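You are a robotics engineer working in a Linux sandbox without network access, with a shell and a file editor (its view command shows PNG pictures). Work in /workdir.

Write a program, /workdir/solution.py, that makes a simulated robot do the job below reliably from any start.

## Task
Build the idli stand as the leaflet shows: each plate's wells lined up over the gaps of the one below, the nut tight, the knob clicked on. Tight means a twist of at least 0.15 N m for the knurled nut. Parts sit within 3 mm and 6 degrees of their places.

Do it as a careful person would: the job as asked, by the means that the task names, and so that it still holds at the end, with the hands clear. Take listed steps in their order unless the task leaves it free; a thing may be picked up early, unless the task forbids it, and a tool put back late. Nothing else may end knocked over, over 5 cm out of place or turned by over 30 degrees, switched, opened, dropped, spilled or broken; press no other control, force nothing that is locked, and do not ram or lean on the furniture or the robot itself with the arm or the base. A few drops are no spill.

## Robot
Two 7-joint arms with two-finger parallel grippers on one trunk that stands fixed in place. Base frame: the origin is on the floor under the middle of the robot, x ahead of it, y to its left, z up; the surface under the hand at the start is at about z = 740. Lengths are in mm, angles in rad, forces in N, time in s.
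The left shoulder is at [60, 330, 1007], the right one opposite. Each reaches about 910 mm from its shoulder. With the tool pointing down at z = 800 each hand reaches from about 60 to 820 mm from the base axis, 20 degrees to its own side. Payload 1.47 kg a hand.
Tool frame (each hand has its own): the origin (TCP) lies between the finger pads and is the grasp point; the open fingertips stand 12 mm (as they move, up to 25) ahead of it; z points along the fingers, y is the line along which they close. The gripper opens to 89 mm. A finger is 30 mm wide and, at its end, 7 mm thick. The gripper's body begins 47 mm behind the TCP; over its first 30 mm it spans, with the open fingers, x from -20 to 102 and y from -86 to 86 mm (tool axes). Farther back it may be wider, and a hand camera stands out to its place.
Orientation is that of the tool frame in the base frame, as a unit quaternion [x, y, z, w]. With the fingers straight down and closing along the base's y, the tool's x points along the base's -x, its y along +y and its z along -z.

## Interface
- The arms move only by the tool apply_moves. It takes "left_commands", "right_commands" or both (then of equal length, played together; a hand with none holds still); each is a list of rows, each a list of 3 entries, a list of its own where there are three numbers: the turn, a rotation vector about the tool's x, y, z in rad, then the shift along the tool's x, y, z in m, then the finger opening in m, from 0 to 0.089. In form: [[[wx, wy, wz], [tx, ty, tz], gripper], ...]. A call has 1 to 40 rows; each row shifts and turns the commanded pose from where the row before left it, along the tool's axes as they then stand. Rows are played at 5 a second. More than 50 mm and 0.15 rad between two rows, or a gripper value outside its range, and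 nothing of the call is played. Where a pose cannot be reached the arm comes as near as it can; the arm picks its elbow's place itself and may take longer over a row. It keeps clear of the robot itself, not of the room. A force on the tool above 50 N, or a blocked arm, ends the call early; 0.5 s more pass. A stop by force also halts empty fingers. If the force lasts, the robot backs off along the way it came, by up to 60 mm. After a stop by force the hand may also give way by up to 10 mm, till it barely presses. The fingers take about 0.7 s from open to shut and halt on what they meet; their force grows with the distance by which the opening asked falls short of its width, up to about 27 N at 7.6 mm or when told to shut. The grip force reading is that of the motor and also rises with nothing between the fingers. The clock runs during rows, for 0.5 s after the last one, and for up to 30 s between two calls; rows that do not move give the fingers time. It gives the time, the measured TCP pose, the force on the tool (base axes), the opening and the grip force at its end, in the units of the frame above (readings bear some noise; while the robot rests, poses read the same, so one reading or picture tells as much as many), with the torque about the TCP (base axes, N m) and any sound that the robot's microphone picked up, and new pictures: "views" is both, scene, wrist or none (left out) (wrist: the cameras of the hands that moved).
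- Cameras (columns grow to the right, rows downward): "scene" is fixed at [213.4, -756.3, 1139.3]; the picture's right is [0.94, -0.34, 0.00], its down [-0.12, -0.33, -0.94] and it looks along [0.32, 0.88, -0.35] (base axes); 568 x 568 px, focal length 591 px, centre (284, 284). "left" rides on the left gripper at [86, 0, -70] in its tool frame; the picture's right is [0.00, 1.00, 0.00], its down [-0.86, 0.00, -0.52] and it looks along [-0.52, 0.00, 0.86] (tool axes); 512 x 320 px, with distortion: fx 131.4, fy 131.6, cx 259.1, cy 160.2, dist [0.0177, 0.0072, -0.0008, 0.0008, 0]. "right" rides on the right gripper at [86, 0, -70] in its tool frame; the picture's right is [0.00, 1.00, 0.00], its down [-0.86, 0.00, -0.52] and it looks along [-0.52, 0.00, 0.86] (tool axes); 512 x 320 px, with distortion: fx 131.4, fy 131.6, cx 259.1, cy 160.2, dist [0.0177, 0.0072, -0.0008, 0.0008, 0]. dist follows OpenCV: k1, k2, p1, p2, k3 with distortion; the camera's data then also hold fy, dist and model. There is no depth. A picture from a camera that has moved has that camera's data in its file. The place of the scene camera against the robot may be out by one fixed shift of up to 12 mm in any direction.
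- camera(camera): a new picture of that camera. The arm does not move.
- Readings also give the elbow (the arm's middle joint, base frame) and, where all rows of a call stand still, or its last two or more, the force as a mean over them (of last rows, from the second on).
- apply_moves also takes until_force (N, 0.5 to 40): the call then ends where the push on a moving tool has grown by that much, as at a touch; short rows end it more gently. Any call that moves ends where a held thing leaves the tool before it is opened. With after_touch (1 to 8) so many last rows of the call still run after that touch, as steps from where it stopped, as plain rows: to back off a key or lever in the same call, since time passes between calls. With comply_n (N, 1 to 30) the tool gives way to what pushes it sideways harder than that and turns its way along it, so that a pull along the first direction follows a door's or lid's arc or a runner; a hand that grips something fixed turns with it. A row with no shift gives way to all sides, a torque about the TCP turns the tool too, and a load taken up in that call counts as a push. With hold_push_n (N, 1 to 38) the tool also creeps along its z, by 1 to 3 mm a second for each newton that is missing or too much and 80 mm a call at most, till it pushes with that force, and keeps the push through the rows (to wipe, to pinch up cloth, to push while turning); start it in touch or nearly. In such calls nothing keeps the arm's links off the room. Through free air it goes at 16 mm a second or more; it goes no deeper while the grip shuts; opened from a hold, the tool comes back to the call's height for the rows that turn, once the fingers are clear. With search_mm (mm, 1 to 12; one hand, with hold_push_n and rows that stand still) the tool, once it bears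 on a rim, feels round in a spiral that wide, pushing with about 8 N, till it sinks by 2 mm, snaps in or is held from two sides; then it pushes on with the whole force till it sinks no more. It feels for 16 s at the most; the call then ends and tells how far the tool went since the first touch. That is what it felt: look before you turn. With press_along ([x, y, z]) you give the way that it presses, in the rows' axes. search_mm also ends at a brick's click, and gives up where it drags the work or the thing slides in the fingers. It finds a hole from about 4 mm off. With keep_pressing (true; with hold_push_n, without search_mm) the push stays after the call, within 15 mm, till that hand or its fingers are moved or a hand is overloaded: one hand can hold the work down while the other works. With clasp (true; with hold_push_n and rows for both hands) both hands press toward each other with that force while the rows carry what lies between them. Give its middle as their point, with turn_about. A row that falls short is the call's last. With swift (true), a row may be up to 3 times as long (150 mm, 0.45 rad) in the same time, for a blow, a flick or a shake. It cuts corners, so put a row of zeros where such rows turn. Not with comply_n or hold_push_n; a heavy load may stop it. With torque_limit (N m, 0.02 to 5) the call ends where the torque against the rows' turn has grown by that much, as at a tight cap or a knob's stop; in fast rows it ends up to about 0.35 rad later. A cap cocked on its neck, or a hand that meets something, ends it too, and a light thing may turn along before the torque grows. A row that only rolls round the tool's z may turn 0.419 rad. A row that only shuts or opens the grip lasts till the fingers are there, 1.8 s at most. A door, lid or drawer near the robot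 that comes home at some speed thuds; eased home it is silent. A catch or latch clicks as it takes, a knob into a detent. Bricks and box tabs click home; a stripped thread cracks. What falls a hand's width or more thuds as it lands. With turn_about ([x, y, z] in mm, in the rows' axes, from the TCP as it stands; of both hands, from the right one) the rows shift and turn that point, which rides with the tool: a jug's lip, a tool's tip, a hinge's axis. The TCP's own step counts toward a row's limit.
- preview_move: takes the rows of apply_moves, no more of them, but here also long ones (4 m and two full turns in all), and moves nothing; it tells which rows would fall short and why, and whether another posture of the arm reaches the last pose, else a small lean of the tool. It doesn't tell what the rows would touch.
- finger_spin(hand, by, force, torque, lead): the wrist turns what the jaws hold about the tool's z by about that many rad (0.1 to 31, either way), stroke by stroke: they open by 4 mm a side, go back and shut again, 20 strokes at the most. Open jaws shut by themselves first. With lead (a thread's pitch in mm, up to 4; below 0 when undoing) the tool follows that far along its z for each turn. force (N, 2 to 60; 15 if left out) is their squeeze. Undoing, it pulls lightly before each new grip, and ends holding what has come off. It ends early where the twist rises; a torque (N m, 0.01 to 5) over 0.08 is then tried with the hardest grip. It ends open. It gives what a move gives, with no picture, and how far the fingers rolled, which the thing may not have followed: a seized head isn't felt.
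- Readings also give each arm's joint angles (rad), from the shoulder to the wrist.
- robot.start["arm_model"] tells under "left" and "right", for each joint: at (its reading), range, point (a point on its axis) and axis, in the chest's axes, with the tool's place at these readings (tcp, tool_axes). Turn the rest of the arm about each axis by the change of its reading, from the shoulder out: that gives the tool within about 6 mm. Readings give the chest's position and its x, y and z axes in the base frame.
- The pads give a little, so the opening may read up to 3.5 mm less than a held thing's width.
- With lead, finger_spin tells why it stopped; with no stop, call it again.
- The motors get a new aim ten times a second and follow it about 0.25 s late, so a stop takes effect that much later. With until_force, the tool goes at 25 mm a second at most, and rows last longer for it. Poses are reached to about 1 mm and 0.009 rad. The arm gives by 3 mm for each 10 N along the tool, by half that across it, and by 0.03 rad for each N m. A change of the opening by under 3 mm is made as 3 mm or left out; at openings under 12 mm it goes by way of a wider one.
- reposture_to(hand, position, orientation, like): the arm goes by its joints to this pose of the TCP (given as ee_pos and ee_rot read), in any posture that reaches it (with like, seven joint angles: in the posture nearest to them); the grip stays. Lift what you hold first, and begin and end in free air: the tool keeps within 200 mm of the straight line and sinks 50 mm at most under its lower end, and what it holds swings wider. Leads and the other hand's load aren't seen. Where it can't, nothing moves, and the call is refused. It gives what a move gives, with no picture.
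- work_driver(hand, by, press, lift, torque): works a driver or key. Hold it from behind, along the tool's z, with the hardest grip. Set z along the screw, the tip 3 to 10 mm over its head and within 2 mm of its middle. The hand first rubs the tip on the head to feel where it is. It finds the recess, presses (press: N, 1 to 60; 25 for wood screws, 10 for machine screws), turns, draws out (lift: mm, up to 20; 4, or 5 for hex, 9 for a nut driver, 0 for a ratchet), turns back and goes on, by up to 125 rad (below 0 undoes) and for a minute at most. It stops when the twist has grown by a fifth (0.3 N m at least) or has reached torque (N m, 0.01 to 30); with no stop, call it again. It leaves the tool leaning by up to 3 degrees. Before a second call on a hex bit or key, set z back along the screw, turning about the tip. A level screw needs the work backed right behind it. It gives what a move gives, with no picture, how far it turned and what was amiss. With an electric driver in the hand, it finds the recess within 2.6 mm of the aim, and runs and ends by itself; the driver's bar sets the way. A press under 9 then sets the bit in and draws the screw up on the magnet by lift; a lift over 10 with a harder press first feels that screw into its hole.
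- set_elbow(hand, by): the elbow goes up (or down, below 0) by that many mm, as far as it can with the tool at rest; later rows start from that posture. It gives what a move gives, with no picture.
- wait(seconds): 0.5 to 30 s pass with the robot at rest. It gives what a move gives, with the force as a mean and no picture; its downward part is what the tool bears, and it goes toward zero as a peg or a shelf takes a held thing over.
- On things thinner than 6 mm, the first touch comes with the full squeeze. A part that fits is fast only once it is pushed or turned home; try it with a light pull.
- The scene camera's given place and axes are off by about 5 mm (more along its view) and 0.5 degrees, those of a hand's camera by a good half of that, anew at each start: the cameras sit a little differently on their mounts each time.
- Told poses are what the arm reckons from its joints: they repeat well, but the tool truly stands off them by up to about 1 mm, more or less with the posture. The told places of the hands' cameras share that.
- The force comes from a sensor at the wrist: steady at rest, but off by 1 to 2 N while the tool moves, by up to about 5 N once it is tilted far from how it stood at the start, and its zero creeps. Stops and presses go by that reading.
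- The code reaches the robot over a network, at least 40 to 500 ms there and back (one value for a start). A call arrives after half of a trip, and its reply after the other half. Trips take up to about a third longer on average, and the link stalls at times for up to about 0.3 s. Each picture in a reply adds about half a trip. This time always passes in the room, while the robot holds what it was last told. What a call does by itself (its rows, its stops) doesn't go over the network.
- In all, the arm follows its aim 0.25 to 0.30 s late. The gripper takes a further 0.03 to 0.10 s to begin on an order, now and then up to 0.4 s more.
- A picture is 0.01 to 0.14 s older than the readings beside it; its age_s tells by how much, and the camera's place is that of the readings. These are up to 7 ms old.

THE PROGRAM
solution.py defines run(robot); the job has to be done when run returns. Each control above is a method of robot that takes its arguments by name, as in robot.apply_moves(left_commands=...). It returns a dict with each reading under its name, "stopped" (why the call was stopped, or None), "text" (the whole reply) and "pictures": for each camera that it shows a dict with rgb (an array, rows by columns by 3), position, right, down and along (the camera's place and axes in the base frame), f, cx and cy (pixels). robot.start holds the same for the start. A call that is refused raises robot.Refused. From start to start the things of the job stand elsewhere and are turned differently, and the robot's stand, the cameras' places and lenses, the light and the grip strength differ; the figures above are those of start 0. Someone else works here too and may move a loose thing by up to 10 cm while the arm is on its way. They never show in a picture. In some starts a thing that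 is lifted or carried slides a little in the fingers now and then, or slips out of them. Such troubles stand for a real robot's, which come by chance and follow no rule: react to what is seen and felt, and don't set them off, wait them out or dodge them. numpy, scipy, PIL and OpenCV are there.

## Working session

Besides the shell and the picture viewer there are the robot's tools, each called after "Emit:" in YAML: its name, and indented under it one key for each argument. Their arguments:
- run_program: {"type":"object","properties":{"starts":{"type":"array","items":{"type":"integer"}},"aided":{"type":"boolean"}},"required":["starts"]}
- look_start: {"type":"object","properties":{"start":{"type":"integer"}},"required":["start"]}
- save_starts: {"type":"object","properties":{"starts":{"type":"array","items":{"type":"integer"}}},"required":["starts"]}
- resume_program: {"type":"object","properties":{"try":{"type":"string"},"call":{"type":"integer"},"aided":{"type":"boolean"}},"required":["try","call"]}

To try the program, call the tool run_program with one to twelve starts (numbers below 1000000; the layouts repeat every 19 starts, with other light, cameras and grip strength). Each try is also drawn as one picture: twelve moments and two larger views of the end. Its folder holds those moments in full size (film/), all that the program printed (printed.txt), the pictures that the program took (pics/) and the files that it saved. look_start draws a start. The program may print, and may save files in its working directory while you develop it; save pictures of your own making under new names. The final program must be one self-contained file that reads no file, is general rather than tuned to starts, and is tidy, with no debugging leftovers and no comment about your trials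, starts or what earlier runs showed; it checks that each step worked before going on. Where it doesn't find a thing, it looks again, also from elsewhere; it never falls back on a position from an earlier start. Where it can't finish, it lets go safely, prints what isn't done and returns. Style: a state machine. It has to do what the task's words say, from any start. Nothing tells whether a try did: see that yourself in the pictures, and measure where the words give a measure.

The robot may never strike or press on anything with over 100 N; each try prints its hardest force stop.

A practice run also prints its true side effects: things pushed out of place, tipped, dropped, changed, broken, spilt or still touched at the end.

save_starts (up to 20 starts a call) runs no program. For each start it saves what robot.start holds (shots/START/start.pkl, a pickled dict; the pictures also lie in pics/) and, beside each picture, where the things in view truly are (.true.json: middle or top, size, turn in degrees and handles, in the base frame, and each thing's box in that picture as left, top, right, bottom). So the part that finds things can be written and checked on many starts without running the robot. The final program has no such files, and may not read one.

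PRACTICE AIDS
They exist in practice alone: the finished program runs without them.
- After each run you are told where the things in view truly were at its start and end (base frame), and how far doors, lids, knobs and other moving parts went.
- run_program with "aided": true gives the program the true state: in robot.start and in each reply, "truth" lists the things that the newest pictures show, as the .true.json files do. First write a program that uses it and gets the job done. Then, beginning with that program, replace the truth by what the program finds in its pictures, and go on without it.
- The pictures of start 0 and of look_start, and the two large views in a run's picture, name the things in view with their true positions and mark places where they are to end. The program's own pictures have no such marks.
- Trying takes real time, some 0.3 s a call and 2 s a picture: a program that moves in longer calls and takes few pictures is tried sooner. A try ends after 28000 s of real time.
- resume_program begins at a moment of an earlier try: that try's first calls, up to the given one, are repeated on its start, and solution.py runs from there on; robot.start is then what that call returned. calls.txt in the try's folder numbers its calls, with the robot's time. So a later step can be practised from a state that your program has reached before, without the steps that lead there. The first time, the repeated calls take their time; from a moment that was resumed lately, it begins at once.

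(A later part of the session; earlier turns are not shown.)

```bash
cd /workdir/dev; cat m3_view.py m3_fit.py m3_shape.py m2_hand.py
```

```text
# ---------------------------------------------------------------------------------- pictures

MOUNT = shift(86, 0, -69.5) @ turn("y", -31.15 * DEG) @ turn("z", np.pi / 2)

# Edges of the open gripper as its camera sees them: two ends in the tool's axes, for the side y > 0.
GRIPPER_EDGES = np.array([
    [(-14.6, 44.4, 6.0), (-14.6, 44.4, -20.0)],
    [(10.0, 44.5, 12.1), (-10.0, 44.5, 12.1)],
    [(14.9, 51.5, -2.0), (14.9, 51.5, 9.0)],
    [(14.4, 46.8, 11.9), (14.4, 49.0, 11.9)],
    [(7.3, 67.4, -35.9), (7.6, 74.1, -43.1)],
    [(24.2, 1.3, -45.6), (23.9, 18.0, -45.5)]])


def gripper_solids(opening):
    """The corners of convex pieces that hold the gripper."""
    side, tip = opening / 2, finger_reach(opening)
    finger = [(x, y, z) for x in (-16, 16) for y, z in
              ((side - 1, tip + 1), (side + 8, tip + 1), (side - 1, tip - 42), (side + 11, tip - 42))]
    link = [(x, y, z) for x in (-16, 20) for y, z in
            ((side, tip - 40), (side + 28, tip - 44), (side + 34, tip - 70), (50, -85), (10, -70))]
    body = [(x, y, z) for x in (0, 26) for y, z in ((0, -45), (45, -45), (45, -75), (0, -75))]
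    return [np.multiply(corners, (1, sign, 1)) for corners in (finger, link, body) for sign in (1, -1)]


class View:
    """One picture of a hand camera, and where it was taken from."""

    def __init__(self, picture, tool, mount, opening):
        self.tool, self.pose = tool, tool @ mount
        self.rgb = cv2.GaussianBlur(picture["rgb"].astype(np.float32), (0, 0), 0.6)
        self.focal = np.array([picture["f"], picture["fy"]])
        self.centre = np.array([picture["cx"], picture["cy"]])
        self.distortion = picture["dist"]
        self.open = np.ones(self.rgb.shape[:2], np.float32)
        for corners in gripper_solids(opening):
            self.hide(apply(tool, corners))

    @property
    def eye(self):
        return self.pose[:3, 3]

    def project(self, points):
        local = (points - self.eye) @ self.pose[:3, :3]
        x, y = np.moveaxis(np.clip(local[..., :2] / np.maximum(local[..., 2:], 1e-3), -4, 4), -1, 0)
        k1, k2, p1, p2, k3 = self.distortion
        r2 = x * x + y * y
        gain = 1 + r2 * (k1 + r2 * (k2 + r2 * k3))
        return self.centre + self.focal * np.stack([x * gain + 2 * p1 * x * y + p2 * (r2 + 2 * x * x),
                                                    y * gain + 2 * p2 * x * y + p1 * (r2 + 2 * y * y)], -1)

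    def glare(self):
        """From 0 to 1, how far each pixel lies in a wide patch that is too bright to show its colour."""
        blown = (self.rgb[..., 1] > 248).astype(np.float32)
        return np.clip(4 * cv2.GaussianBlur(blown, (0, 0), 14) - 0.8, 0, 1)

    def hide(self, corners):
        """Marks the pixels that a convex solid covers as of no use."""
        ahead = corners[(corners - self.eye) @ self.pose[:3, 2] > 1]
        if len(ahead) > 2:
            pixels = np.round(self.project(ahead).clip(-2000, 2000)).astype(np.int32)
            cv2.fillConvexPoly(self.open, cv2.convexHull(pixels), 0)


def sample(image, pixels):
    """The values of an image at a grid of pixels; zero outside it."""
    return cv2.remap(image, pixels.astype(np.float32), None, cv2.INTER_LINEAR, borderMode=cv2.BORDER_CONSTANT)


# ------------------------------------------------------------------------- fitting outlines

OPPONENT = np.array([[0.33, 0.33, 0.33], [0.9, -0.9, 0.0], [0.0, -0.7, 0.7]], np.float32).T
PIXEL_STEP = 0.5


class Edges:
    """The edges that a picture shows across an outline, within some pixels of it."""

    def __init__(self, view, pose, outline, reach):
        points, tangents = outline(apply(np.linalg.inv(pose), [view.eye])[0])
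        pixels = view.project(apply(pose, points))
        along = unit(view.project(apply(pose, points + 0.1 * tangents)) - pixels)
        normal = along[:, ::-1] * [1, -1]
        self.offsets = np.arange(-reach, reach + 0.01, PIXEL_STEP)
        line = pixels[:, None] + np.arange(-reach - 1, reach + 1.01, PIXEL_STEP)[:, None] * normal[:, None]
        colour = sum(sample(view.rgb, line + step * along[:, None]) for step in (-0.8, 0, 0.8)) / 3
        slope = np.linalg.norm((colour[:, 2:] - colour[:, :-2]) @ OPPONENT, axis=2)
        slope /= colour.mean((1, 2))[:, None] + 25
        before, here, after = slope[:, :-2], slope[:, 1:-1], slope[:, 2:]
        in_sight = ndimage.minimum_filter1d(sample(view.open, line), 5)[:, 2:-2] > 0.99
        peaks = in_sight & (here > before) & (here >= after)
        seen = in_sight[:, len(self.offsets) // 2]
        moves = np.array([view.project(apply(pose @ twist(step), points)) - pixels for step in 1e-3 * np.eye(6)])
        self.strength = (peaks * here ** 2 / (here ** 2 + 0.05 ** 2))[seen]
        self.weight = (peaks * np.sqrt(here))[seen]
        self.places = (self.offsets + PIXEL_STEP * (after - before) / np.maximum(4 * here - 2 * before - 2 * after, 1e-6))[seen]
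        self.jacobian = 1e3 * (moves * normal).sum(2).T[seen]
        self.pixels, self.normal = pixels[seen], normal[seen]

    def nearest(self, tolerance):
        """For each point of the outline, the offset of its edge and how far that can be trusted."""
        closeness = np.exp(-0.5 * np.clip(self.places / tolerance, -9, 9) ** 2)
        best = np.arange(len(closeness)), (closeness * self.strength * self.weight).argmax(1)
        trust = (closeness * self.strength)[best]
        return self.places[best] * (trust > 0), trust


def support(outline, pose, views, tolerance=1.0):
    """For each view, the share of an outline that lies on edges."""
    edges = [Edges(view, pose, outline, 3) for view in views]
    return np.array([e.nearest(tolerance)[1].sum() / (len(e.jacobian) + 3) for e in edges])


def likeliest_step(edges, spread):
    """The change of pose that puts an outline on the most edges, by narrowing random draws."""
    table = ndimage.gaussian_filter1d(np.vstack([e.strength for e in edges]), 0.9 / PIXEL_STEP, mode="constant")
    table = np.pad(table, ((0, 0), (1, 1)))
    jacobian = np.vstack([e.jacobian for e in edges]) / PIXEL_STEP
    dice, rows = np.random.default_rng(0), np.arange(len(table))
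    best = np.zeros((1, 6))
    for scale in (1, 0.4, 0.2, 0.1):
        steps = np.vstack([best, best[dice.integers(len(best), size=1500)] + scale * spread * dice.normal(size=(1500, 6))])
        columns = np.clip(np.rint(steps @ jacobian.T).astype(int) + table.shape[1] // 2, 0, table.shape[1] - 1)
        score = table[rows, columns].mean(1) - 0.0008 * ((steps / np.maximum(spread, 1e-9)) ** 2).sum(1)
        best = steps[np.argsort(-score)[:40]]
    return best[0]


def fit(outline, pose, views, spread):
    """The pose near a guess at which an outline lies on edges, and for each view the share that does.

    spread tells how far the guess may be out along and about its own axes."""
    spread, total = np.asarray(spread, float), np.zeros(6)
    for scale, reach in ((1, 14), (0.35, 6)):
        edges = [Edges(view, pose, outline, reach) for view in views]
        if sum(len(e.jacobian) for e in edges) < 10:
            return pose, np.zeros(len(views))
        step = likeliest_step(edges, scale * spread)
        pose, total = pose @ twist(step), total + step
    for tolerance in (1.2, 1.0, 0.8, 0.8):
        edges = [Edges(view, pose, outline, 3) for view in views]
        offset, trust = map(np.concatenate, zip(*[e.nearest(tolerance) for e in edges]))
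        jacobian = np.vstack([e.jacobian for e in edges]) * spread
        weighted = jacobian.T * trust / 0.7 ** 2
        step = spread * np.linalg.solve(weighted @ jacobian + np.eye(6), weighted @ offset - total / np.maximum(spread, 1e-9))
        pose, total = pose @ twist(step), total + step
    return pose, support(outline, pose, views)


def best_fit(fits):
    return max(fits, key=lambda found: found[1].mean())


def segments(ends, spacing):
    """Points along straight edges, and their directions."""
    pieces = [np.linspace(a, b, int(np.linalg.norm(b - a) / spacing) + 2) for a, b in ends]
    return np.vstack(pieces), np.vstack([np.tile(unit(p[-1] - p[0]), (len(p), 1)) for p in pieces])


def calibrate(views):
    """A camera's true seat on the gripper, from the edges of the open fingers in its pictures."""
    views = [copy(view) for view in views]
    for view in views:
        view.pose, view.open = MOUNT, np.pad(np.ones_like(view.open)[2:-2, 2:-2], 2)
    edges = segments(apply(np.linalg.inv(MOUNT), np.vstack([GRIPPER_EDGES, GRIPPER_EDGES * [1, -1, 1]])), 1.0)
    seen_at, _ = fit(lambda eye: edges, MOUNT, views, [1.8, 1.8, 3.6, 0.004, 0.004, 0.004])
    return MOUNT @ np.linalg.inv(seen_at) @ MOUNT


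# ------------------------------------------------------------------------------------- parts

@dataclass(frozen=True)
class Shape:
    """A solid round the z axis, as far as it makes edges in a picture."""
    cylinders: tuple = ()       # (radius, bottom, top)
    circles: tuple = ()         # (distance from the axis, direction, z, radius) of holes and wells
    beads: tuple = ()           # (radius, z, half the thickness) of rolled rims

    def __add__(self, other):
        return Shape(self.cylinders + other.cylinders, self.circles + other.circles, self.beads + other.beads)

    def raised(self, height):
        return Shape(tuple((radius, bottom + height, top + height) for radius, bottom, top in self.cylinders),
                     tuple((far, way, z + height, radius) for far, way, z, radius in self.circles),
                     tuple((radius, z + height, half) for radius, z, half in self.beads))

    def hides(self, points, eye):
        rays = eye - points
        nearest = -(points[:, :2] * rays[:, :2]).sum(1) / np.maximum((rays[:, :2] ** 2).sum(1), 1e-9)
        hidden = np.zeros(len(points), bool)
        for radius, bottom, top in self.cylinders:
            faces = np.array([[bottom + 0.1], [top - 0.1]])
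            enter, leave = np.sort(np.clip((faces - points[:, 2]) / (rays[:, 2] + 1e-9), 0, 1), 0)
            passing = points + np.clip(nearest, enter, leave)[:, None] * rays
            hidden |= (leave > enter) & (np.hypot(passing[:, 0], passing[:, 1]) < radius - 0.05)
        return hidden

    def __call__(self, eye):
        """Points of the edges that an eye sees, and their directions."""
        spacing = max(np.linalg.norm(eye) / 100, 1.0)

        def circle(radius, z):
            points = ring(radius, z, int(np.clip(5 * radius / spacing, 8, 120)))
            return points, unit(np.cross(UP, points))

        pieces = []
        for radius, bottom, top in self.cylinders:
            pieces += [circle(radius, z) for z in ((top,) if top - bottom < 1 else (bottom, top))]
            if top - bottom > 4:
                spread = np.arccos(radius / max(np.hypot(*eye[:2]), radius))
                sides = turn("z", np.arctan2(eye[1], eye[0]) + np.array([spread, -spread]))
                pieces.append(segments(apply(sides, [(radius, 0, bottom + 1.5), (radius, 0, top - 1.5)]), spacing))
        for distance, direction, z, radius in self.circles:
            points, tangents = circle(radius, z)
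            pieces.append((points + distance * heading(direction), tangents))
        for radius, z, half in self.beads:
            points, tangents = circle(radius, z)
            pieces.append((points + half * np.sign(eye[2] - z) * unit(np.cross(tangents, eye - points)), tangents))
        points, tangents = map(np.vstack, zip(*pieces))
        seen = ~self.hides(points, eye)
        return points[seen], tangents[seen]


def tube(radius, bore, bottom, top):
    return Shape(((radius, bottom, top),), ((0, 0, top, bore), (0, 0, bottom, bore)))


@dataclass(frozen=True)
class Kind:
    """The measures of one sort of part."""
    name: str
    radius: float       # of its widest outline
    width: float        # where the fingers take it
    length: float       # of the bore
    hang: float         # how far it reaches below the bore
    grip_z: float       # where the fingertips end
    shape: Shape
    rim_z: float        # the height of its widest outline
    underside: Shape = Shape()


WELL_PITCH = 120 * DEG
WELLS = Shape(circles=tuple((40.3, k * WELL_PITCH, 1.25, 25.5) for k in range(3)))
STEAM_HOLES = Shape(circles=tuple((far, (k + 0.5) * WELL_PITCH + aside * DEG, 1.25, 2.4) for k in range(3)
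                                  for far, aside in ((41.8, 0), (55.3, 8.3), (55.3, -8.3))))
HUB = Shape(((10.1, 1.6, 10.9),), ((0, 0, 10.9, 4.3),))
RIM = Shape(beads=((70.0, 0.0, 0.8),))
PLATE_FACE = Shape(beads=((69.8, 0.9, 1.0),)) + WELLS + STEAM_HOLES
FOOT = Shape(((FOOT_RADIUS, TABLE_Z + 3.5, TABLE_Z + 4), (10.0, BOSS_Z - 10, BOSS_Z)))

PLATE = Kind("plate", 71.0, 20.0, 11.0, 9.0, 3.0, HUB + PLATE_FACE, 0.9, PLATE_FACE)
HOOD = Kind("hood", 71.0, 20.0, 11.0, 9.0, 4.0, HUB + Shape(((70.6, -8.5, -8.0),)), -8.3, RIM.raised(-8.3))
SPACER = Kind("spacer", 10.0, 20.0, 13.0, 0.0, 2.0, tube(9.85, 4.4, 0.2, 12.8), 6.5)
NUT = Kind("nut", 14.0, 28.0, 12.0, 0.0, 2.5, tube(13.8, 3.9, 0.3, 11.7), 6.0)
KNOB = Kind("knob", 17.0, 34.0, 31.0, 0.0, 15.0, Shape(((9.3, 0.0, 17.0), (16.5, 17.0, 28.5)), ((0, 0, 0, 4.0),)), 23.0)
STEPS = (PLATE, SPACER) * 5 + (HOOD, NUT, KNOB)
THREAD_START_Z = ROD_TOP - 20           # where the nut rests before it is turned
SHOULDER_Z = ROD_TOP - 31               # where the rod gets thicker, and a part may catch
KNOB_REST_Z = ROD_TOP - 10.6            # where the knob rests before it is pressed


def about_middle(kind, rotation):
    return shift(0, 0, kind.length / 2) @ rotation @ shift(0, 0, -kind.length / 2)


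@dataclass(eq=False)
class Part:
    kind: Kind
    pose: np.ndarray
    measured: bool = False                          # from close by
    doubt: float = 0.0                              # that it is what it seemed from above
    blocked: list = field(default_factory=list)     # facings in which taking it failed
    top: np.ndarray = field(default_factory=lambda: np.zeros(3))    # where the nut's upper end points, once felt

    @property
    def middle(self):
        return apply(self.pose, [[0, 0, self.kind.length / 2]])[0]

    @property
    def lowest(self):
        kind = self.kind
        rims = [ring(radius, z, 16) for radius, *ends in kind.shape.cylinders for z in ends]
        if kind is PLATE:
            rims += [ring(40, -kind.hang, 16), ring(kind.radius, 0, 16)]
        return apply(self.pose, np.vstack(rims))[:, 2].min()

    @property
    def lying(self):
        """Whether it is a small part on its side."""
        return not self.kind.hang and abs(self.pose[2, 2]) < 0.5

    @property
    def overturned(self):
        return (self.pose[2, 2] < 0 or self.top[2] < -0.5) and not self.lying and self.kind is not SPACER

    @property
    def flipped(self):
        """The frame that it would have with its ends swapped."""
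        return self.pose @ about_middle(self.kind, turn("x", np.pi))

    @property
    def rim(self):
        """The frame in the middle of a disc's rim, with z on its upper side."""
        return self.pose @ shift(0, 0, self.kind.rim_z) @ turn("x", np.pi * self.overturned)

    def put(self, pose, measured=True):
        """The part as it is known once a hand has put it somewhere."""
        return Part(self.kind, pose, measured, top=pose[:3, 2] * np.linalg.norm(self.top))

    def frame_like(self, other):
        """Of the frames that the part's symmetry allows, the one nearest to another."""
        if self.kind is PLATE:
            return self.pose @ turn("z", np.rint(bearing(self.pose[:3, :3].T @ other[:3, 0]) / WELL_PITCH) * WELL_PITCH)
        axis = self.pose[:3, 2] * (np.sign(self.pose[:3, 2] @ other[:3, 2]) if self.kind in (SPACER, NUT) else 1)
        return placed(swing(other[:3, 2], axis) @ other, self.middle - axis * self.kind.length / 2)

    def pillars(self):
        """Upright cylinders (x, y, radius, top) that hold the part."""
        kind, (x, y, z), slope = self.kind, self.middle, np.sin(tilt_of(self.pose))
        if kind.hang:
            return [(x, y, kind.radius + 1, z + kind.radius * slope + 15 * self.overturned),
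                    (x, y, 12, z + kind.length / 2 + 2)]
        return [(x, y, kind.radius + 1 + 2 * slope, z + kind.length / 2 + 1 + 5 * slope)]


class Arm:
    """One arm of the robot: its moves and its newest readings."""

    def __init__(self, robot, side):
        self.robot, self.side = robot, side
        self.model = Kinematics(robot.start, side)
        self.reply = robot.start
        self.aim = self.pose
        self.gap = 89.0
        self.mount = MOUNT
        self.parked = False
        self.load = None            # the kind of part that it holds
        self.heard = ""
        self.rod_offset = 0.0       # how far beyond the place where its camera sees it the rod is met

    def read(self, name):
        return np.array(self.reply[f"{self.side}_{name}"], float)

    @property
    def pose(self):
        out = shift(*self.read("ee_pos"))
        out[:3, :3] = Rotation.from_quat(self.read("ee_rot")).as_matrix()
        return out

    @property
    def joints(self):
        return self.read("joint angles")

    @property
    def opening(self):
        return float(self.read("opening"))

    def holds(self, kind):
        return self.gap == 0 and -5 < self.opening - kind.width < 3

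    def note(self, reply, aim):
        """Takes in the reply to a move, and makes sure that a held part is still there."""
        self.reply = reply
        self.aim = self.pose if reply["stopped"] else aim
        self.heard += str(reply.get("heard") or "")
        if self.load and not self.holds(self.load):
            lost, self.load = self.load, None
            raise Trouble(f"the {lost.name} has left the fingers")

    def view(self):
        picture = self.reply["pictures"][self.side]
        axes = np.transpose([picture[axis] for axis in ("right", "down", "along")])
        camera = np.eye(4)
        camera[:3, :3] = Rotation.from_matrix(axes).as_matrix()
        return View(picture, placed(camera @ np.linalg.inv(MOUNT), self.read("ee_pos")), self.mount, self.opening)

    def play(self, poses, **options):
        """Sends the tool through these poses, one row each; tells whether nothing stopped it."""
        poses = list(poses)
        while poses:
            batch, poses = poses[:40], poses[40:]
            steps = np.linalg.inv([self.aim] + batch[:-1]) @ batch
            rows = [[Rotation.from_matrix(step[:3, :3]).as_rotvec().tolist(), (step[:3, 3] / 1000).tolist(),
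                     self.gap / 1000] for step in steps]
            extra = {key: value for key, value in options.items() if key != "views" or not poses}
            self.note(self.robot.apply_moves(**{f"{self.side}_commands": rows}, **extra), batch[-1])
            if self.reply["stopped"]:
                return False
        return True

    def steps(self, keys, stride):
        poses, last = [], self.aim
        for key in keys:
            distance, angle = apart(last, key)
            poses += list(blend(last, key, int(max(distance / stride, angle / 0.11)) + 1))
            last = key
        return poses

    def move(self, *keys, stride=25.0, **options):
        """A move through free air."""
        for _ in range(2):
            poses = self.steps(keys, stride)
            if not self.play(poses + [poses[-1]] * 2, **options):
                raise Trouble(f"the {self.side} arm was stopped: {self.reply['stopped']}")
            distance, angle = apart(self.pose, self.aim)
            if distance < 3 and angle < 0.025:
                return
            self.aim, keys = self.pose, keys[-1:]
        raise Trouble(f"the {self.side} arm fell short")

    def look(self, *keys, stride=25.0):
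        self.move(*(keys or [self.aim]), stride=stride, views="wrist")
        if self.side not in self.reply["pictures"]:
            self.reply["pictures"] = self.robot.camera(camera=self.side)["pictures"]
        return self.view()

    def home_in(self, goal):
        """Comes down to a pose in three steps, making up for the arm's sideways error after each."""
        error = np.zeros(3)
        for height, stride, gain in ((6, 10, 1.0), (3, 2, 1.0), (0, 2, 0.5)):
            self.move(moved(goal, height * UP - error), stride=stride)
            error += gain * (self.pose - goal)[:3, 3] * [1, 1, 0]
        return moved(goal, -error)

    def feel(self, goal, force, stride):
        """A slow move that ends at a touch; tells whether there was one."""
        return not self.play(self.steps([goal], stride), until_force=force)

    def grip(self, gap):
        self.gap, self.load = gap, None
        self.play([self.aim] * 2)

    def take(self, kind):
        """Shuts the fingers on a part."""
        self.grip(0)
        if not self.holds(kind):
            raise Trouble(f"the fingers missed the {kind.name}")
        self.load = kind

    def spin(self, **options):
        self.reply = self.robot.finger_spin(hand=self.side, **options)
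        self.aim, self.gap = self.pose, self.opening

    def reposture(self, q):
        """Goes to a posture along the straight line between the joint angles."""
        start = self.joints
        pieces = int(np.abs(q - start).max() / 1.0) + 1
        for share in np.arange(1, pieces + 1) / pieces:
            like = start + share * (q - start)
            pose = self.model.frames(like)[1]
            self.parked = False
            self.note(self.robot.reposture_to(
                hand=self.side, position=pose[:3, 3].tolist(),
                orientation=Rotation.from_matrix(pose[:3, :3]).as_quat().tolist(), like=like.tolist()), pose)
            if self.reply["stopped"]:
                raise Trouble(f"the {self.side} arm was stopped: {self.reply['stopped']}")
```

```bash
cd /workdir/dev; cat m3_find.py
```

```text
# ---------------------------------------------------------------------------- finding things

CELL = 2.5
MAP_X, MAP_Y = np.arange(200, 970, CELL), np.arange(-500, 760, CELL)


class Ground:
    """Maps of what lies at one height, fused from pictures taken from above.

    Colours are judged against the table's own green, which takes out each camera's cast."""

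    def __init__(self, views, z):
        self.points = np.stack(np.meshgrid(MAP_X, MAP_Y, [z], indexing="ij"), -1)[:, :, 0]
        total, weights = 0.0, 1e-6
        for view in views:
            pixels = view.project(self.points)
            seen = sample(view.open, pixels) > 0.99
            glare = sample(view.glare(), pixels)
            if (seen & (glare < 0.1)).sum() < 1000:
                continue
            red, green, blue = np.moveaxis(np.log(sample(view.rgb, pixels) + 12), -1, 0)
            tints = np.stack([red - green, blue - green, (red + green + blue) / 3], -1)
            shown = tints[seen & (glare < 0.1)]
            table = np.median(shown[shown[:, 0] <= np.percentile(shown[:, 0], 20)], 0)
            red, blue, light = np.moveaxis(tints - table, -1, 0)
            grey = 0.6 * red + 0.8 * blue
            layers = np.clip([(grey - 0.03) / 0.07 * (red < 0.4), (-grey - 0.1) / 0.15, (-light - 0.3) / 0.4,
                              (red - blue - 0.3) / 0.1 * (np.abs(grey) < 0.14), (red - 0.38) / 0.1 * (grey > 0)], 0, 1)
            rays = np.moveaxis(self.points - view.eye, -1, 0)
            weight = seen * 0.002 ** glare * (300 / np.linalg.norm(rays, axis=0)) ** 6
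            total, weights = total + weight * np.vstack([layers, rays / rays[2]]), weights + weight
        self.seen = np.pad((weights > 1e-3)[3:-3, 3:-3], 3).astype(np.float32)
        self.steel, self.brass, self.dark, wood, self.cloth, *self.sight = (total / weights).astype(np.float32)
        self.floor = np.where(self.mean(wood, 0, 8) > 0.45, BOARD_Z, TABLE_Z)

    def mean(self, layer, inner, outer, share=0.6):
        """A layer's mean over a ring round each cell; it fades where less than a share of that was seen."""
        cells = np.arange(-int(outer / CELL), int(outer / CELL) + 1)
        distance = CELL * np.hypot(cells[:, None], cells)
        kernel = ((distance >= inner) & (distance <= outer)).astype(np.float32)
        return (cv2.filter2D(layer * self.seen, -1, kernel)
                / np.maximum(cv2.filter2D(self.seen, -1, kernel), share * kernel.sum()))

    def blobs(self, score, least, apart):
        """The places where a score peaks, the best first."""
        score, found = cv2.GaussianBlur(score, (0, 0), 0.8), []
        while score.max() > least:
            found.append(self.points[np.unravel_index(score.argmax(), score.shape)])
            score[np.linalg.norm(self.points - found[-1], axis=-1) < apart] = 0
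        return found

    def discs(self, radius):
        return self.blobs(self.mean(self.steel, radius - 10, radius) - self.mean(self.steel, radius, radius + 10)
                          - (1 - self.mean(self.steel, 0, radius - 10)), 0.18, 30)

    def spots(self, layer, least):
        return self.blobs(self.mean(layer, 0, 8) - self.mean(layer, 15, 22), least, 18)

    def at(self, layer, points):
        cells = (np.asarray(points)[..., :2] - [MAP_X[0], MAP_Y[0]]) / CELL
        return ndimage.map_coordinates(layer, np.moveaxis(cells, -1, 0), order=0, mode="nearest")

    def standing(self, kind, place):
        """A small part that shows at a place of the map, upright on the table or on a board."""
        floor = np.median(self.at(self.floor, place + ring(kind.radius + 10, 0, 15)))
        sight = np.array([self.at(layer, [place])[0] for layer in self.sight])
        middle = place + sight * (floor + 0.65 * kind.length - place[2])
        return Part(kind, shift(*middle[:2], floor))


def find_leaflet(views):
    """The frame at the middle of the leaflet's lower edge, x to its back; None if not seen."""
    ground, best = Ground(views, TABLE_Z + 3), (0.7, None)
    along = np.arange(-LEAFLET_WIDTH / 2, LEAFLET_WIDTH / 2, 2 * CELL)
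    for yaw in np.arange(-20, 21) * DEG:
        kernel = np.zeros((101, 191), np.float32)
        for back, sign in ((6, 1), (12, 1), (-6, -1), (-12, -1)):
            cells = np.rint((back * heading(yaw) + along[:, None] * heading(yaw + np.pi / 2)) / CELL).astype(int)
            kernel[cells[:, 0] + 50, cells[:, 1] + 95] += sign / (2 * len(along))
        score = cv2.filter2D(ground.steel, -1, kernel, borderType=cv2.BORDER_REPLICATE)
        if score.max() > best[0]:
            best = score.max(), shift(*ground.points[np.unravel_index(score.argmax(), score.shape)]) @ turn("z", yaw)
    return best[1]


def near_views(views, point, count=3):
    """The views that show a point best."""
    def worth(view):
        pixels = view.project(point + ring(25, 0, 8))
        return sample(view.open, pixels[None]).mean() / np.linalg.norm(view.eye - point) ** 2
    return sorted(views, key=worth)[-count:]


def best_yaw(pose, views, height=0.0):
    """A plate's frame, turned so that its wells lie on the most edges."""
    outline = (WELLS + STEAM_HOLES).raised(height)
    return max(pose @ turn("z", np.arange(0, WELL_PITCH, 4 * DEG)),
               key=lambda turned: support(outline, turned, views, 1.5).mean())


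def measure_disc(guesses, views):
    """A disc near the best guess at its rim: the share of the rim and of the wells that show, and the disc
    taken as a plate and as the hood."""
    views, close = near_views(views, guesses[0][:3, 3], 5), near_views(views, guesses[0][:3, 3])
    rims = [fit(RIM, guess, close, [3, 3, 4, 0.07, 0.07, 0]) for guess in guesses]
    rim, _ = max(rims, key=lambda found: found[1].mean() - 0.1 * tilt_of(found[0]))
    plate, _ = fit(PLATE.shape, best_yaw(rim @ shift(0, 0, -PLATE.rim_z), close), close, [2, 2, 1, 0.03, 0.03, 0.04])
    hood, _ = fit(HOOD.shape, rim @ shift(0, 0, -HOOD.rim_z), close, [2, 2, 2, 0.04, 0.04, 0])
    return np.sort(support(RIM, rim, views))[1:].mean(), support(WELLS, plate, close).max(), Part(PLATE, plate), Part(HOOD, hood)


def edge_planes(view, points):
    """For a grid in space, the planes in which a picture shows edges through it, as 3 x 3 tensors."""
    colour = view.rgb @ OPPONENT / (cv2.blur(view.rgb.mean(2), (7, 7))[..., None] + 25)
    slopes = np.stack(np.gradient(colour, axis=(1, 0)), -1)
    tensor = cv2.GaussianBlur((np.swapaxes(slopes, -1, -2) @ slopes).reshape(*colour.shape[:2], 4), (0, 0), 0.8)
    tensor *= (cv2.erode(view.open, np.ones((5, 5))) / (tensor[..., 0] + tensor[..., 3] + 0.04 ** 2))[..., None]
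    pixels = view.project(points).astype(np.float32)
    moves = np.stack(np.gradient(pixels, axis=(0, 1, 2)), -1)
    moves /= np.linalg.norm(moves, axis=(-1, -2), keepdims=True) + 1e-6
    seen = sample(tensor, pixels.reshape(len(pixels), -1, 2)).reshape(*points.shape[:3], 2, 2)
    return np.swapaxes(moves, -1, -2) @ seen @ moves


def leaning_rims(views, centre, in_air):
    """The likeliest frames for the rim of a disc that rests near the stand, at whatever tilt."""
    step = 5.0
    across, reach = np.arange(-56, 57) * step, int(PLATE.radius / step) + 1
    points = centre + np.stack(np.meshgrid(across, across, TABLE_Z + step * np.arange(36), indexing="ij"), -1)
    planes = sum(edge_planes(view, points) for view in views).reshape(*points.shape[:3], 9) * in_air(points)[..., None]
    rim, inner, found = ring(PLATE.radius - 1, 0, 24), across[reach:-reach], []
    for tilt in np.arange(0, 82, 9) * DEG:
        for pose in turn("z", np.linspace(0, 2 * np.pi, int(40 * np.sin(tilt)) + 1, endpoint=False)) @ turn("y", tilt):
            cells = np.rint(apply(pose, rim) / step).astype(int)
            first = np.array([reach, reach, -cells[:, 2].min()])
            score = sum(planes[i:i + len(inner), j:j + len(inner), k:k + 7]
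                        @ (np.eye(3) - 2.5 * np.outer(way, way)).astype(np.float32).ravel()
                        for (i, j, k), way in zip(first + cells, apply(pose, unit(np.cross(UP, rim)))))
            score[np.hypot(inner[:, None], inner) < 55] = 0
            for cell in np.argwhere((score == ndimage.maximum_filter(score, 9)) & (score > 0.6 * score.max())):
                found.append((score[tuple(cell)], placed(pose, points[tuple(first + cell)])))
    best = []
    for _, pose in sorted(found, key=lambda entry: -entry[0]):
        if len(best) < 6 and all(np.linalg.norm((pose - other)[:3, 2:] * [70, 1]) > 25 for other in best):
            best.append(pose)
    return best


def find_discs(ground, views, wanted, fallen):
    """The plates and the hood, of those that lie flat and the fallen; one under another is to be left till later."""
    tips = [shift(0, 0, 10) @ turn("z", way * DEG) @ turn("y", 0.2) for way in (0, 90, 180, 270)]
    flat = [measure_disc([shift(*place) @ guess for guess in [np.eye(4), shift(0, 0, -8)] + tips], views)
            for place in ground.discs(PLATE.radius)[:12]]
    best = []
    for shown, wells, plate, hood in sorted(flat + fallen, key=lambda found: -found[0]):
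        if shown > 0.3 and all(np.linalg.norm(plate.middle - other.middle) > 45 for _, other, _ in best):
            plate.doubt = hood.doubt = 3 * max(0.0, 0.58 - shown)
            best.append((wells, plate, hood))
    best = sorted(best[:sum(kind.hang > 0 for kind in wanted)], key=lambda found: found[0])
    discs = [hood if n == 0 and (wells < 0.45 or PLATE not in wanted) else plate for n, (wells, plate, hood) in enumerate(best)]
    for one, other in combinations(discs, 2):
        if np.linalg.norm((one.middle - other.middle)[:2]) < 2 * PLATE.radius - 12:
            min(one, other, key=lambda disc: disc.middle[2] + 30 * tilt_of(disc.pose)).doubt += 1.5
    return discs


def find_parts(ground, views, wanted, fallen):
    """The loose parts in pictures from above."""
    parts = find_discs(ground, views, wanted, fallen)
    parts += [ground.standing(SPACER, place) for place in ground.spots(ground.brass, 0.15)]
    steel = ground.steel.copy()
    for part in parts:
        steel[np.linalg.norm((ground.points - part.middle)[..., :2], axis=-1) < part.kind.radius + 4] = 0
    crowded = ground.mean(np.maximum(steel, 2 * ground.cloth), 23, 31, 0.3)
    score = ground.mean(steel, 0, 8) - 2.5 * crowded - 0.3 * (1 - ground.mean(ground.seen, 23, 31, 1))
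    places = ground.blobs(score, 0.3, 32)[:5] if KNOB in wanted else []
    bulks = [ground.at(ground.mean(steel + 1.5 * ground.dark, 0, 18), [place])[0] for place in places]
    black = np.clip(sum(bulks[:2]) / 2, 0.9, 1.35) if NUT in wanted else -1
    for place, bulk in zip(places, bulks):
        parts.append(ground.standing(KNOB if bulk > black else NUT, place))
        parts[-1].doubt = 2.5 * max(0.0, 0.75 - ground.at(score, [place])[0])
    return parts


def measure_big(part, views):
    """A disc's pose from close pictures, and the share of its outline that each of them shows."""
    kind, spin = part.kind, 0.01 * (part.kind is PLATE)

    def settle(outline, rim):
        pose, _ = fit(outline, rim @ shift(0, 0, -kind.rim_z), views, [3, 3, 4, 0.05, 0.05, 3 * spin])
        return fit(outline, pose, views, [1.5, 1.5, 2, 0.03, 0.03, 2 * spin])

    if part.measured and part.overturned:
        return settle(kind.underside, part.rim @ turn("x", np.pi))
    upright = settle(kind.shape, part.rim)
    if kind is PLATE and not part.measured:
        upright = best_fit([upright, settle(kind.shape, Part(kind, best_yaw(upright[0], views)).rim)])
    if fit(HUB, upright[0], views, [1, 1, 1, 0, 0, 0])[1].mean() > 0.33:
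        return upright
    return best_fit([upright, settle(kind.underside, part.rim @ turn("x", np.pi))])


def measure_small(part, views, floors, cramped):
    """The same for a small part on a floor between two heights; where it is cramped, it may lean on something."""
    kind, eye = part.kind, np.mean([view.eye for view in views], 0)
    steady = (66, 96, 180) if kind is KNOB else (90,)

    def leans(pose):
        return np.abs(tilt_of(pose) / DEG - np.array([0, *steady])).min() > 1.5

    def worth(found):
        there, tilt = Part(kind, found[0]), tilt_of(found[0])
        unlikely = 0.025 * (tilt > 3 * DEG) + (tilt > 20 * DEG and leans(found[0])) * (0.02 if cramped else 0.2)
        return (found[1].mean() - unlikely
                - 0.04 * max(floors[0] - 2.5 - there.lowest, 0) - 0.01 * np.clip(there.lowest - floors[1] - 2, 0, 8)
                - 0.004 * max(np.linalg.norm((there.middle - part.middle)[:2]) - 6, 0))

    def resting(tip, middle, way, floor):
        pose = shift(*middle) @ tip @ shift(0, 0, -kind.length / 2)
        return moved(pose, way * (floor - Part(kind, pose).lowest) / way[2])

    def standing(offsets):
        return max((fit(kind.shape, resting(np.eye(4), part.middle + offset, UP, floor), views, [4, 4, 2.5, 0, 0, 0])
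                    for offset in offsets for floor in set(floors)), key=worth)

    def tipped(tilts, places, spread):
        fits = [fit(kind.shape, resting(turn("z", way) @ turn("y", tilt * DEG), *place, np.mean(floors)), views, spread)
                for tilt in tilts for way in np.arange(0, 360, 25 + 600 / min(tilt, 183 - tilt)) * DEG for place in places]
        fits.sort(key=worth, reverse=True)
        return fits[:1] + [fit(kind.shape, pose, views, spread) for pose, _ in fits[:5]]

    known = fit(kind.shape, part.pose, views, [2, 2, 2, 0.05 * (part.lying or leans(part.pose)), 0.05 * leans(part.pose), 0])
    if part.measured and worth(known) > 0.68:
        return known
    upright = standing(np.vstack([np.zeros(3), ring(10, 0, 4)]))
    if worth(upright) < 0.4:
        upright = max(upright, standing(ring(19, 0, 8)), key=worth)
    upright = fit(kind.shape, upright[0], views, [2, 2, 2, 0, 0, 0])
    seen = Part(kind, upright[0]).middle
    places = (part.middle, UP), (seen, seen - eye)
    others = tipped((16, 40, 65, 90), places, [3, 3, 3, 0.12, 0.12, 0])
    for tilt in steady:
        others += tipped([tilt], places, [2, 3, 3, 0.12 * (tilt < 180), 0, 0])
    found = max([upright] + [found for found in others if tilt_of(found[0]) > 8 * DEG], key=worth)
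    return known if part.measured and worth(known) > worth(found) - 0.1 else found


def measure_held(kind, expected, view):
    """Where a part lies in the fingers, and the share of its outline that the picture shows there.

    The camera sees a small part from the side, so it tells no more than its height."""
    if not kind.hang:
        return fit(kind.shape, expected, [view], [0, 0, 2, 0, 0, 0])
    spin = 0.05 * (kind is PLATE)
    closing = expected[:3, :3].T @ view.tool[:3, 1]
    steady = fit(kind.shape, expected, [view], [0, 0, 0.7, 0, 0, spin])
    spread = [3, 3, 3, 0.06, 0.06, spin] if kind is PLATE else [3, 0.3, 3, 0.005, 0.06, 0]
    slid = best_fit(fit(kind.shape, expected @ about_middle(kind, twist(np.r_[0, 0, 0, angle * closing])), [view], spread)
                    for angle in np.arange(-16, 17, 8) * DEG)
    return slid if slid[1][0] > steady[1][0] + 0.12 else steady
```

```bash
cd /workdir/dev; sed -n 1,360p m4_plan.py
```

```text
# ------------------------------------------------------------------------------------- world

MOST_SLIDE = 38.0           # how far the stand may be drawn from its place


class World:
    """What is known of the table."""

    def __init__(self):
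        self.parts = []             # the loose ones
        self.stack = []             # the kinds that are on the rod
        self.spots = []             # flat places that discs have left
        self.stand = None           # its frame at z = 0, turned as the top plate is
        self.home = None            # where it stood at first
        self.leaflet = self.ground = None
        self.front_x = np.inf       # nothing lay nearer to the table's front edge
        self.nut_tight = False

    @property
    def seat_z(self):
        return BOSS_Z + sum(kind.length for kind in self.stack)

    @property
    def top_disc(self):
        """The radius and the height of the stand's topmost disc."""
        heights = [BOSS_Z + sum(kind.length for kind in self.stack[:i]) + top.rim_z
                   for i, top in enumerate(self.stack) if top.hang]
        return (PLATE.radius, heights[-1]) if heights else (FOOT_RADIUS, TABLE_Z + 4)

    def rest_z(self, kind):
        """Where the next part comes to rest on the rod."""
        return {NUT: THREAD_START_Z, KNOB: KNOB_REST_Z}.get(kind, self.seat_z)

    def stand_shape(self):
        """The rod and what lies on it from the top disc up, with the origin at seat_z."""
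        shape, z = Shape(), 0.0
        for kind in reversed(self.stack):
            z -= kind.length
            loose = kind is KNOB or kind is NUT and not self.nut_tight
            shape += kind.shape.raised(self.rest_z(kind) - self.seat_z if loose else z)
            if kind.hang:
                break
        if KNOB not in self.stack:
            shape += Shape(((ROD_RADIUS, 0.0, ROD_TOP - 2 - self.seat_z),))
        return shape if self.stack else shape + FOOT.raised(-BOSS_Z)

    @property
    def wells_height(self):
        """The top plate's height above seat_z, or None where no plate shows."""
        if self.stack and HOOD not in self.stack:
            return -PLATE.length - SPACER.length * (self.stack[-1] is SPACER)
        return None

    def measure_stand(self, guess, views, spread):
        """The stand's frame near a guess, and the share of its outline that the pictures show."""
        shape, pose, wells = self.stand_shape(), guess @ shift(0, 0, self.seat_z), self.wells_height
        pose, shown = fit(shape, pose, views, [spread, spread, 1.5, 0, 0, 0.03 * (wells is not None)])
        if wells is not None:
            pose, shown = fit(shape, best_yaw(pose, views, wells), views, [1.5, 1.5, 1, 0, 0, 0.04])
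        return placed(pose, pose[:3, 3] * [1, 1, 0]), shown.mean()

    def measure_part(self, part, views):
        """A loose part's pose from close pictures, and the share of its outline that each of them shows."""
        if part.kind.hang:
            return measure_big(part, views)
        if part.lowest > BOARD_Z + 12:
            return measure_small(part, views, (part.lowest - 7, part.lowest + 2), True)
        floors = self.ground.at(self.ground.floor, part.middle + ring(part.kind.radius + 10, 0, 8))
        gap = self.floor_gap(part, part.middle)
        pose, shown = measure_small(part, views, (floors.min(), floors.max()), np.ptp(floors) > 0 or gap < 10)
        sunk, ray = np.clip(floors.min() - 1.3 - Part(part.kind, pose).lowest, 0, 3), views[-1].eye - pose[:3, 3]
        return moved(pose, sunk * ray / max(ray[2], np.hypot(*ray[:2]))), shown

    def measure_neighbours(self, part, views):
        """Corrects the places of the small parts that stand round a part, from close pictures of it."""
        for other in self.parts:
            if other is not part and not (other.kind.hang or other.measured) and np.linalg.norm(other.middle - part.middle) < 80:
                pose, shown = fit(other.kind.shape, other.pose, views, [4, 4, 1, 0, 0, 0])
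                if shown.mean() > 0.55:
                    other.pose = pose

    def find_stand(self, views):
        """The stand's frame in pictures from above, or None."""
        radius, z = self.top_disc
        places = [place for place in Ground(views, z).discs(radius) if self.clearance(place[None], 40, []) > 0]
        if self.stand is not None:
            places.insert(0, self.stand[:3, 3] + z * UP)
        rod = Shape(((ROD_RADIUS, self.seat_z, ROD_TOP - 2),)).raised(-ROD_TOP)
        best = 0.3, None
        for place in places[:9]:
            close = near_views(views, place)
            stand, shown = self.measure_stand(shift(*place[:2], 0), close, 3)
            if HOOD not in self.stack:
                shown = min(shown, 0.15 + support(rod, stand @ shift(0, 0, ROD_TOP), close).mean())
            best = max(best, (shown, stand), key=lambda found: found[0])
        return best[1]

    def fallen_discs(self, views):
        """Measurements of discs that lie by the stand or lean on it."""
        rims = leaning_rims(views, self.stand[:3, 3], lambda points: self.clearance(points[..., None, :], 0, []) > 0)
        return [found for found in (measure_disc([rim], views) for rim in rims) if self.distance_of(found[-1]) > 50]

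    def on_top(self, kind, views):
        """The small part of a kind that lies on the stack's top disc, in a list."""
        floor = self.top_disc[1] - 2
        if kind is SPACER:
            ground = Ground(views, floor + 8)
            parts = [Part(kind, shift(*place[:2], floor)) for place in ground.spots(ground.brass, 0.06)]
        else:
            close = near_views(views, self.stand[:3, 3] + floor * UP, 5)
            guesses = [turn("z", way) @ shift(far, 0, floor + 8 - far / 8) @ turn("y", 10 * DEG)
                       for far, step in ((32, 45), (56, 24)) for way in np.arange(0, 360, step) * DEG]
            pose, shown = best_fit(fit(kind.shape, self.stand @ guess, close, [6, 6, 3, 0.08, 0.08, 0]) for guess in guesses)
            parts = [Part(kind, pose)] if shown.mean() > 0.4 else []
        return [part for part in parts if 16 < self.distance_of(part) < PLATE.radius + 3][:1]

    def update(self, views):
        """Takes in pictures from above."""
        leaflet, wanted, fallen, perched = find_leaflet(views), STEPS[len(self.stack):], [], []
        self.leaflet = self.leaflet if leaflet is None else leaflet
        self.stand = self.find_stand(views)
        self.home = self.stand if self.home is None else self.home
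        if self.stand is not None and self.ground and wanted:
            if wanted[0].hang:
                fallen = self.fallen_discs(views)
            else:
                perched = self.on_top(wanted[0], views)
                perched += [part for part in self.parts if self.distance_of(part) < 8 and part.doubt < 0.5]
        if self.leaflet is not None:
            sheet = [(up * np.tan(LEAFLET_LEAN) - 6, along * (LEAFLET_WIDTH + 20), up)
                     for up in np.linspace(-3, LEAFLET_HEIGHT, 8) for along in np.linspace(-0.5, 0.5, 8)]
            for view in views:
                view.hide(apply(self.leaflet, sheet))
        if self.stand is not None:
            solids = [(FOOT_RADIUS + 4, TABLE_Z, TABLE_Z + 6), (16, TABLE_Z, ROD_TOP)]
            solids += [(PLATE.radius + 3, BOSS_Z - 4, self.top_disc[1] + 12 * len(perched))] if self.stack else []
            for view, (radius, *ends) in product(views, solids):
                view.hide(apply(self.stand, np.vstack([ring(radius, z, 24) for z in np.linspace(*ends, 6)])))
        self.ground = Ground(views, BOARD_Z + 8)
        before, self.parts = self.parts, perched + find_parts(self.ground, views, wanted, fallen)
        for part in self.parts:
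            for old in before:
                if old.kind is part.kind and np.linalg.norm((old.middle - part.middle)[:2]) < 15:
                    part.blocked, part.top, part.doubt = old.blocked, old.top, max(part.doubt, old.doubt)
        if not before:
            self.front_x = min((part.middle[0] for part in self.parts if part.kind.hang), default=MAP_X[0])

    def distance_of(self, part):
        """How far a part lies from the rod."""
        return np.linalg.norm((part.middle - self.stand[:3, 3])[:2])

    def is_stray(self, part):
        """Whether a part lies on the stack or close by it."""
        return self.distance_of(part) < PLATE.radius + part.kind.radius + 12

    def outward(self, part):
        return unit((part.middle - self.stand[:3, 3]) * [1, 1, 0])

    def way_out(self, part):
        """The level shift that takes a part out from under the stack's discs."""
        radius, z = self.top_disc
        edge = apply(part.pose, ring(part.kind.radius, part.kind.rim_z, 24)) - self.stand[:3, 3]
        nearest = np.hypot(edge[:, 0], edge[:, 1])[edge[:, 2] < z - 3].min(initial=np.inf)
        return self.outward(part) * max(radius + 6 - nearest, 0)

    def way_aside(self):
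        """The shift of the stand that best frees a small part of the next kind from under its rims, or None."""
        if len(self.stack) == len(STEPS) or not self.stack or not self.stack[-1].hang:
            return None
        stand, ways = self.stand[:3, 3], []
        for part, offset in product(self.parts, np.vstack([ring(far, 0, 24) for far in (24, 34)])):
            if part.kind is STEPS[len(self.stack)] and self.is_stray(part) and part.middle[2] < BOSS_Z:
                foot = stand + offset + ring(FOOT_RADIUS + 4, TABLE_Z, 24)
                if (np.linalg.norm(stand + offset - self.home[:3, 3]) < MOST_SLIDE
                        and self.ground.at(self.ground.floor, foot).max() == TABLE_Z
                        and self.clearance(foot, PLATE.radius - FOOT_RADIUS, self.pillars(but=part)) > 0):
                    ways.append((np.linalg.norm((part.middle - stand - offset)[:2]) - self.distance_of(part), offset))
        gain, offset = max(ways, key=lambda way: way[0], default=(0, None))
        return offset if gain > 8 else None

    def stand_pillars(self):
        if self.stand is None:
            return [(550, 100, 300, ROD_TOP + 20)]
        x, y = self.stand[:2, 3]
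        disc_z = self.seat_z - sum(kind.length for kind in self.stack[-1:]) + 1
        top = (KNOB.radius, ROD_TOP + 20) if KNOB in self.stack else (ROD_RADIUS + 1, ROD_TOP)
        if self.stack and self.stack[-1].hang:
            return [(x, y, PLATE.radius + 1, self.top_disc[1]), (x, y, 36, disc_z), (x, y, 10, self.seat_z), (x, y, *top)]
        return [(x, y, PLATE.radius + 1, disc_z - 9), (x, y, 12, self.seat_z), (x, y, *top)]

    def pillars(self, but=None):
        return [pillar for part in self.parts if part is not but for pillar in part.pillars()]

    def floor_gap(self, part, points):
        """The room that a part would have round it on the table below each of some points."""
        below = (points * [1, 1, 0] + TABLE_Z * UP)[..., None, :]
        return self.clearance(below, part.kind.radius, self.pillars(but=part) + self.stand_pillars())

    def clearance(self, points, radii, pillars):
        """The least gap between balls and the leaflet or the pillars, for each set of balls."""
        gap = np.full(points.shape[:-1], 100.0)
        for x, y, radius, top in pillars:
            gap = np.minimum(gap, np.maximum(np.hypot(points[..., 0] - x, points[..., 1] - y) - radius,
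                                             points[..., 2] - top))
        if self.leaflet is not None:
            back, along, up = np.moveaxis(apply(np.linalg.inv(self.leaflet), points), -1, 0)
            gap = np.minimum(gap, np.maximum.reduce([
                up * np.sin(LEAFLET_LEAN) - back * np.cos(LEAFLET_LEAN),
                np.abs(along) - LEAFLET_WIDTH / 2 - 10, up - LEAFLET_HEIGHT]) - 4)
        return (gap - radii).min(-1, initial=100)


# ---------------------------------------------------------------------------------- planning

TRAVEL_Z = 1030.0
LEAN = 37 * DEG             # of the fingers, so that the rod passes the palm
PLAY = 14.0                 # how much wider than a part the fingers open
RIM_WIDTH = 6.0             # what they allow for the rim of a disc
HOVER = 32.0                # how high it passes over the rod
BACK_OFF = shift(0, 0, -60)  # from a part that the fingers have let go
FACINGS = np.arange(24) * 15 * DEG
TOO_COSTLY = 3.0


def crowding(gap, wanted):
    """0 with the wanted gap to spare, 1 at a touch."""
    return np.clip(1 - gap / wanted, 0, 3) ** 2


def fingers(kind, lean, depth, lift):
    """The tool in a part's frame, with the far corner of the fingertips so deep beyond its axis."""
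    tip_rise = 2 * FINGER_HALF_WIDTH * abs(np.sin(lean))
    rise = np.clip(depth * np.tan(lean), -tip_rise, tip_rise)
    return (shift(depth, 0, kind.grip_z + 0.75 + lift + rise) @ hand_pose(0, lean)
            @ shift(FINGER_HALF_WIDTH, 0, -finger_reach(kind.width)))


def grasps(part, for_rod, cramped):
    """Ways to take a part from above: its frame, the tool in that frame, and a cost."""
    kind = part.kind
    styles = [(37, 23, 0, 0.0)]
    if not kind.hang and tilt_of(part.pose) > 30 * DEG:
        styles += [(lean, depth, 2.5, 0.2 + abs(lean - 37) / 80 + 0.2 * (depth < 5))
                   for lean in (30, 37, 45, 53) + (() if for_rod else (70, 90))
                   for depth in (kind.radius - 2, 15, 4)[:3 if cramped else 2]]
    elif not for_rod:
        styles += [(0, 15, 0, 0.1), (-37, 1, 0, 0.0), (-50, 1, 0, 0.1), (-58, 1, 0, 0.3)]
        if cramped:
            styles += [(lean, depth, lift, 0.04 * lift + 0.2 * (depth < 10)) for lean, depth, lift in
                       product((0, 15, 26), (5, 15), (0,) if kind.hang else (0, 3, 5.5))]
    elif not kind.hang:
        styles += [(37, 23, 2, 0.1)]
    poses = [part.pose, part.flipped] if part.lying and kind is not KNOB else [] if part.overturned else [part.pose]
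    for pose in (pose for pose in poses if pose[:3, 2] @ part.top > -0.5):
        downhill = bearing(-pose[2, :3])
        for facing, (lean, depth, lift, cost) in product(FACINGS[:1] if part.lying else FACINGS, styles):
            tool = fingers(kind, lean * DEG, depth, lift)
            if kind is PLATE:
                yield pose, turn("z", facing) @ tool, cost
            else:
                yield pose @ turn("z", downhill + facing), tool, cost


def at_rim(kind, slope, depth, play):
    """The tool in the frame of a disc's rim, sloping down to it, the lower finger so deep under it."""
    opening = RIM_WIDTH + PLAY
    return (shift(-kind.radius, 0, -1) @ turn("y", np.pi / 2 + slope) @ turn("z", np.pi / 2)
            @ shift(0, opening / 2 - play, depth - finger_reach(opening)))


def pinches(part):
    """Ways to take a disc by its rim, a plate between its wells: its frame, the tool in that frame, and a cost."""
    styles = ((15, 14, 5, 0.0), (35, 14, 2.5, 0.1), (35, 9, 1, 0.25), (35, 5, 0, 0.45))
    for facing, (slope, depth, play, cost), roll in product(FACINGS, styles, (0, np.pi)):
        off = abs(wrap(facing, WELL_PITCH)) * (part.kind is PLATE)
        if off < 35 * DEG:
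            tool = part.rim @ turn("z", facing) @ at_rim(part.kind, slope * DEG, depth, play) @ turn("z", roll)
            yield part.pose, np.linalg.inv(part.pose) @ tool, cost + 0.3 * (off > 20 * DEG)


def sideways(tool):
    return unit(tool[:3, 1] * [1, 1, 0])


def way_in(ready, skew, shoulder):
    """The way down to a part: a pose at travelling height, and three from which it is looked at.

    skew sets the first two looks aside; where the camera is over the fingers, they also stand back."""
    back = -100 * ready[:3, 2] * [1, 1, 0] * (ready[2, 0] > 0.1)
    first, second = (moved(ready, (skew + across) * sideways(ready) + back + 72 * UP) for across in (40, -40))
    out = (first[:3, 3] - shoulder) * [1, 1, 0]
    entry = shoulder * [1, 1, 0] + TRAVEL_Z * UP + out * np.clip(600 / np.linalg.norm(out), 0.75, 1)
    return [placed(ready, entry), first, second, moved(ready, 22 * UP)]


def between(keys, counts):
    """So many even steps from each pose or point to the next."""
    return np.concatenate([blend(a, b, count) if np.ndim(a) == 2 else np.linspace(a, b, count + 1)[1:]
                           for a, b, count in zip(keys, keys[1:], counts)])


@dataclass
class Goal:
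    """Where a part is to be put, on the rod or with its lowest point on a flat spot, and how it is held for that."""
    kind: Kind
    position: np.ndarray
    yaws: np.ndarray
    on_rod: bool

    lift = 55.0             # how high the part is carried; no higher, so that a fall is short
    exact = True            # whether it is known how the part lies in the fingers

    @property
    def width(self):
        return self.kind.width

    def grasps(self, part, cramped):
        return grasps(part, self.on_rod, cramped)

    def frame(self, part, planned):
        """The frame in which a part is taken, for one that was planned before it was measured."""
        return part.frame_like(planned)

    def ready(self, grasp, hold):
        """The pose from which the fingers go straight to the grasp."""
        return moved(grasp, 8 * ((grasp @ hold)[:3, 2] if self.kind.hang else UP))

    def settled(self, hold):
        """A hold after the fingers have shut and squared the part between them."""
        return placed(swing(hold[:3, 2], unit(hold[:3, 2] * [1, 0, 1])) @ hold, hold[:3, 3] * [1, 0, 1])

    def tools(self, frame, hold):
        """The poses in which the tool may end with a part that was taken in this frame."""
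        rest = frame if Part(self.kind, frame).lying and not self.on_rod else levelled(frame)
        height = 0.0 if self.on_rod else rest[2, 3] - Part(self.kind, rest).lowest
        return [placed(turn("z", yaw - yaw_of(rest)) @ rest, self.position + height * UP) @ np.linalg.inv(hold)
                for yaw in self.yaws]

    def way_down(self, tool):
        """The poses that lead down to the tool's last one."""
        heights = ROD_TOP - self.position[2] + np.array([HOVER, 0]) if self.on_rod else (self.lift, self.lift - 35)
        return [moved(tool, height * UP) for height in (*heights, 0)]


class SideGoal(Goal):
    """A flat spot on which a small part is laid on its side, so that it can be taken from its other end."""

    def grasps(self, part, cramped):
        kind, pose = part.kind, part.pose if part.pose[2, 2] < 0 else part.flipped
        for facing, lean, height in product(FACINGS, (37, 45, 53), (4, 8.5)):
            tool = fingers(kind, lean * DEG, kind.radius - 2, height - kind.grip_z)
            yield pose @ turn("z", facing), about_middle(kind, turn("x", np.pi)) @ tool, height / 20

    def tools(self, frame, hold):
        return super().tools(turn("y", np.pi / 2), hold)


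class LooseGoal(Goal):
```

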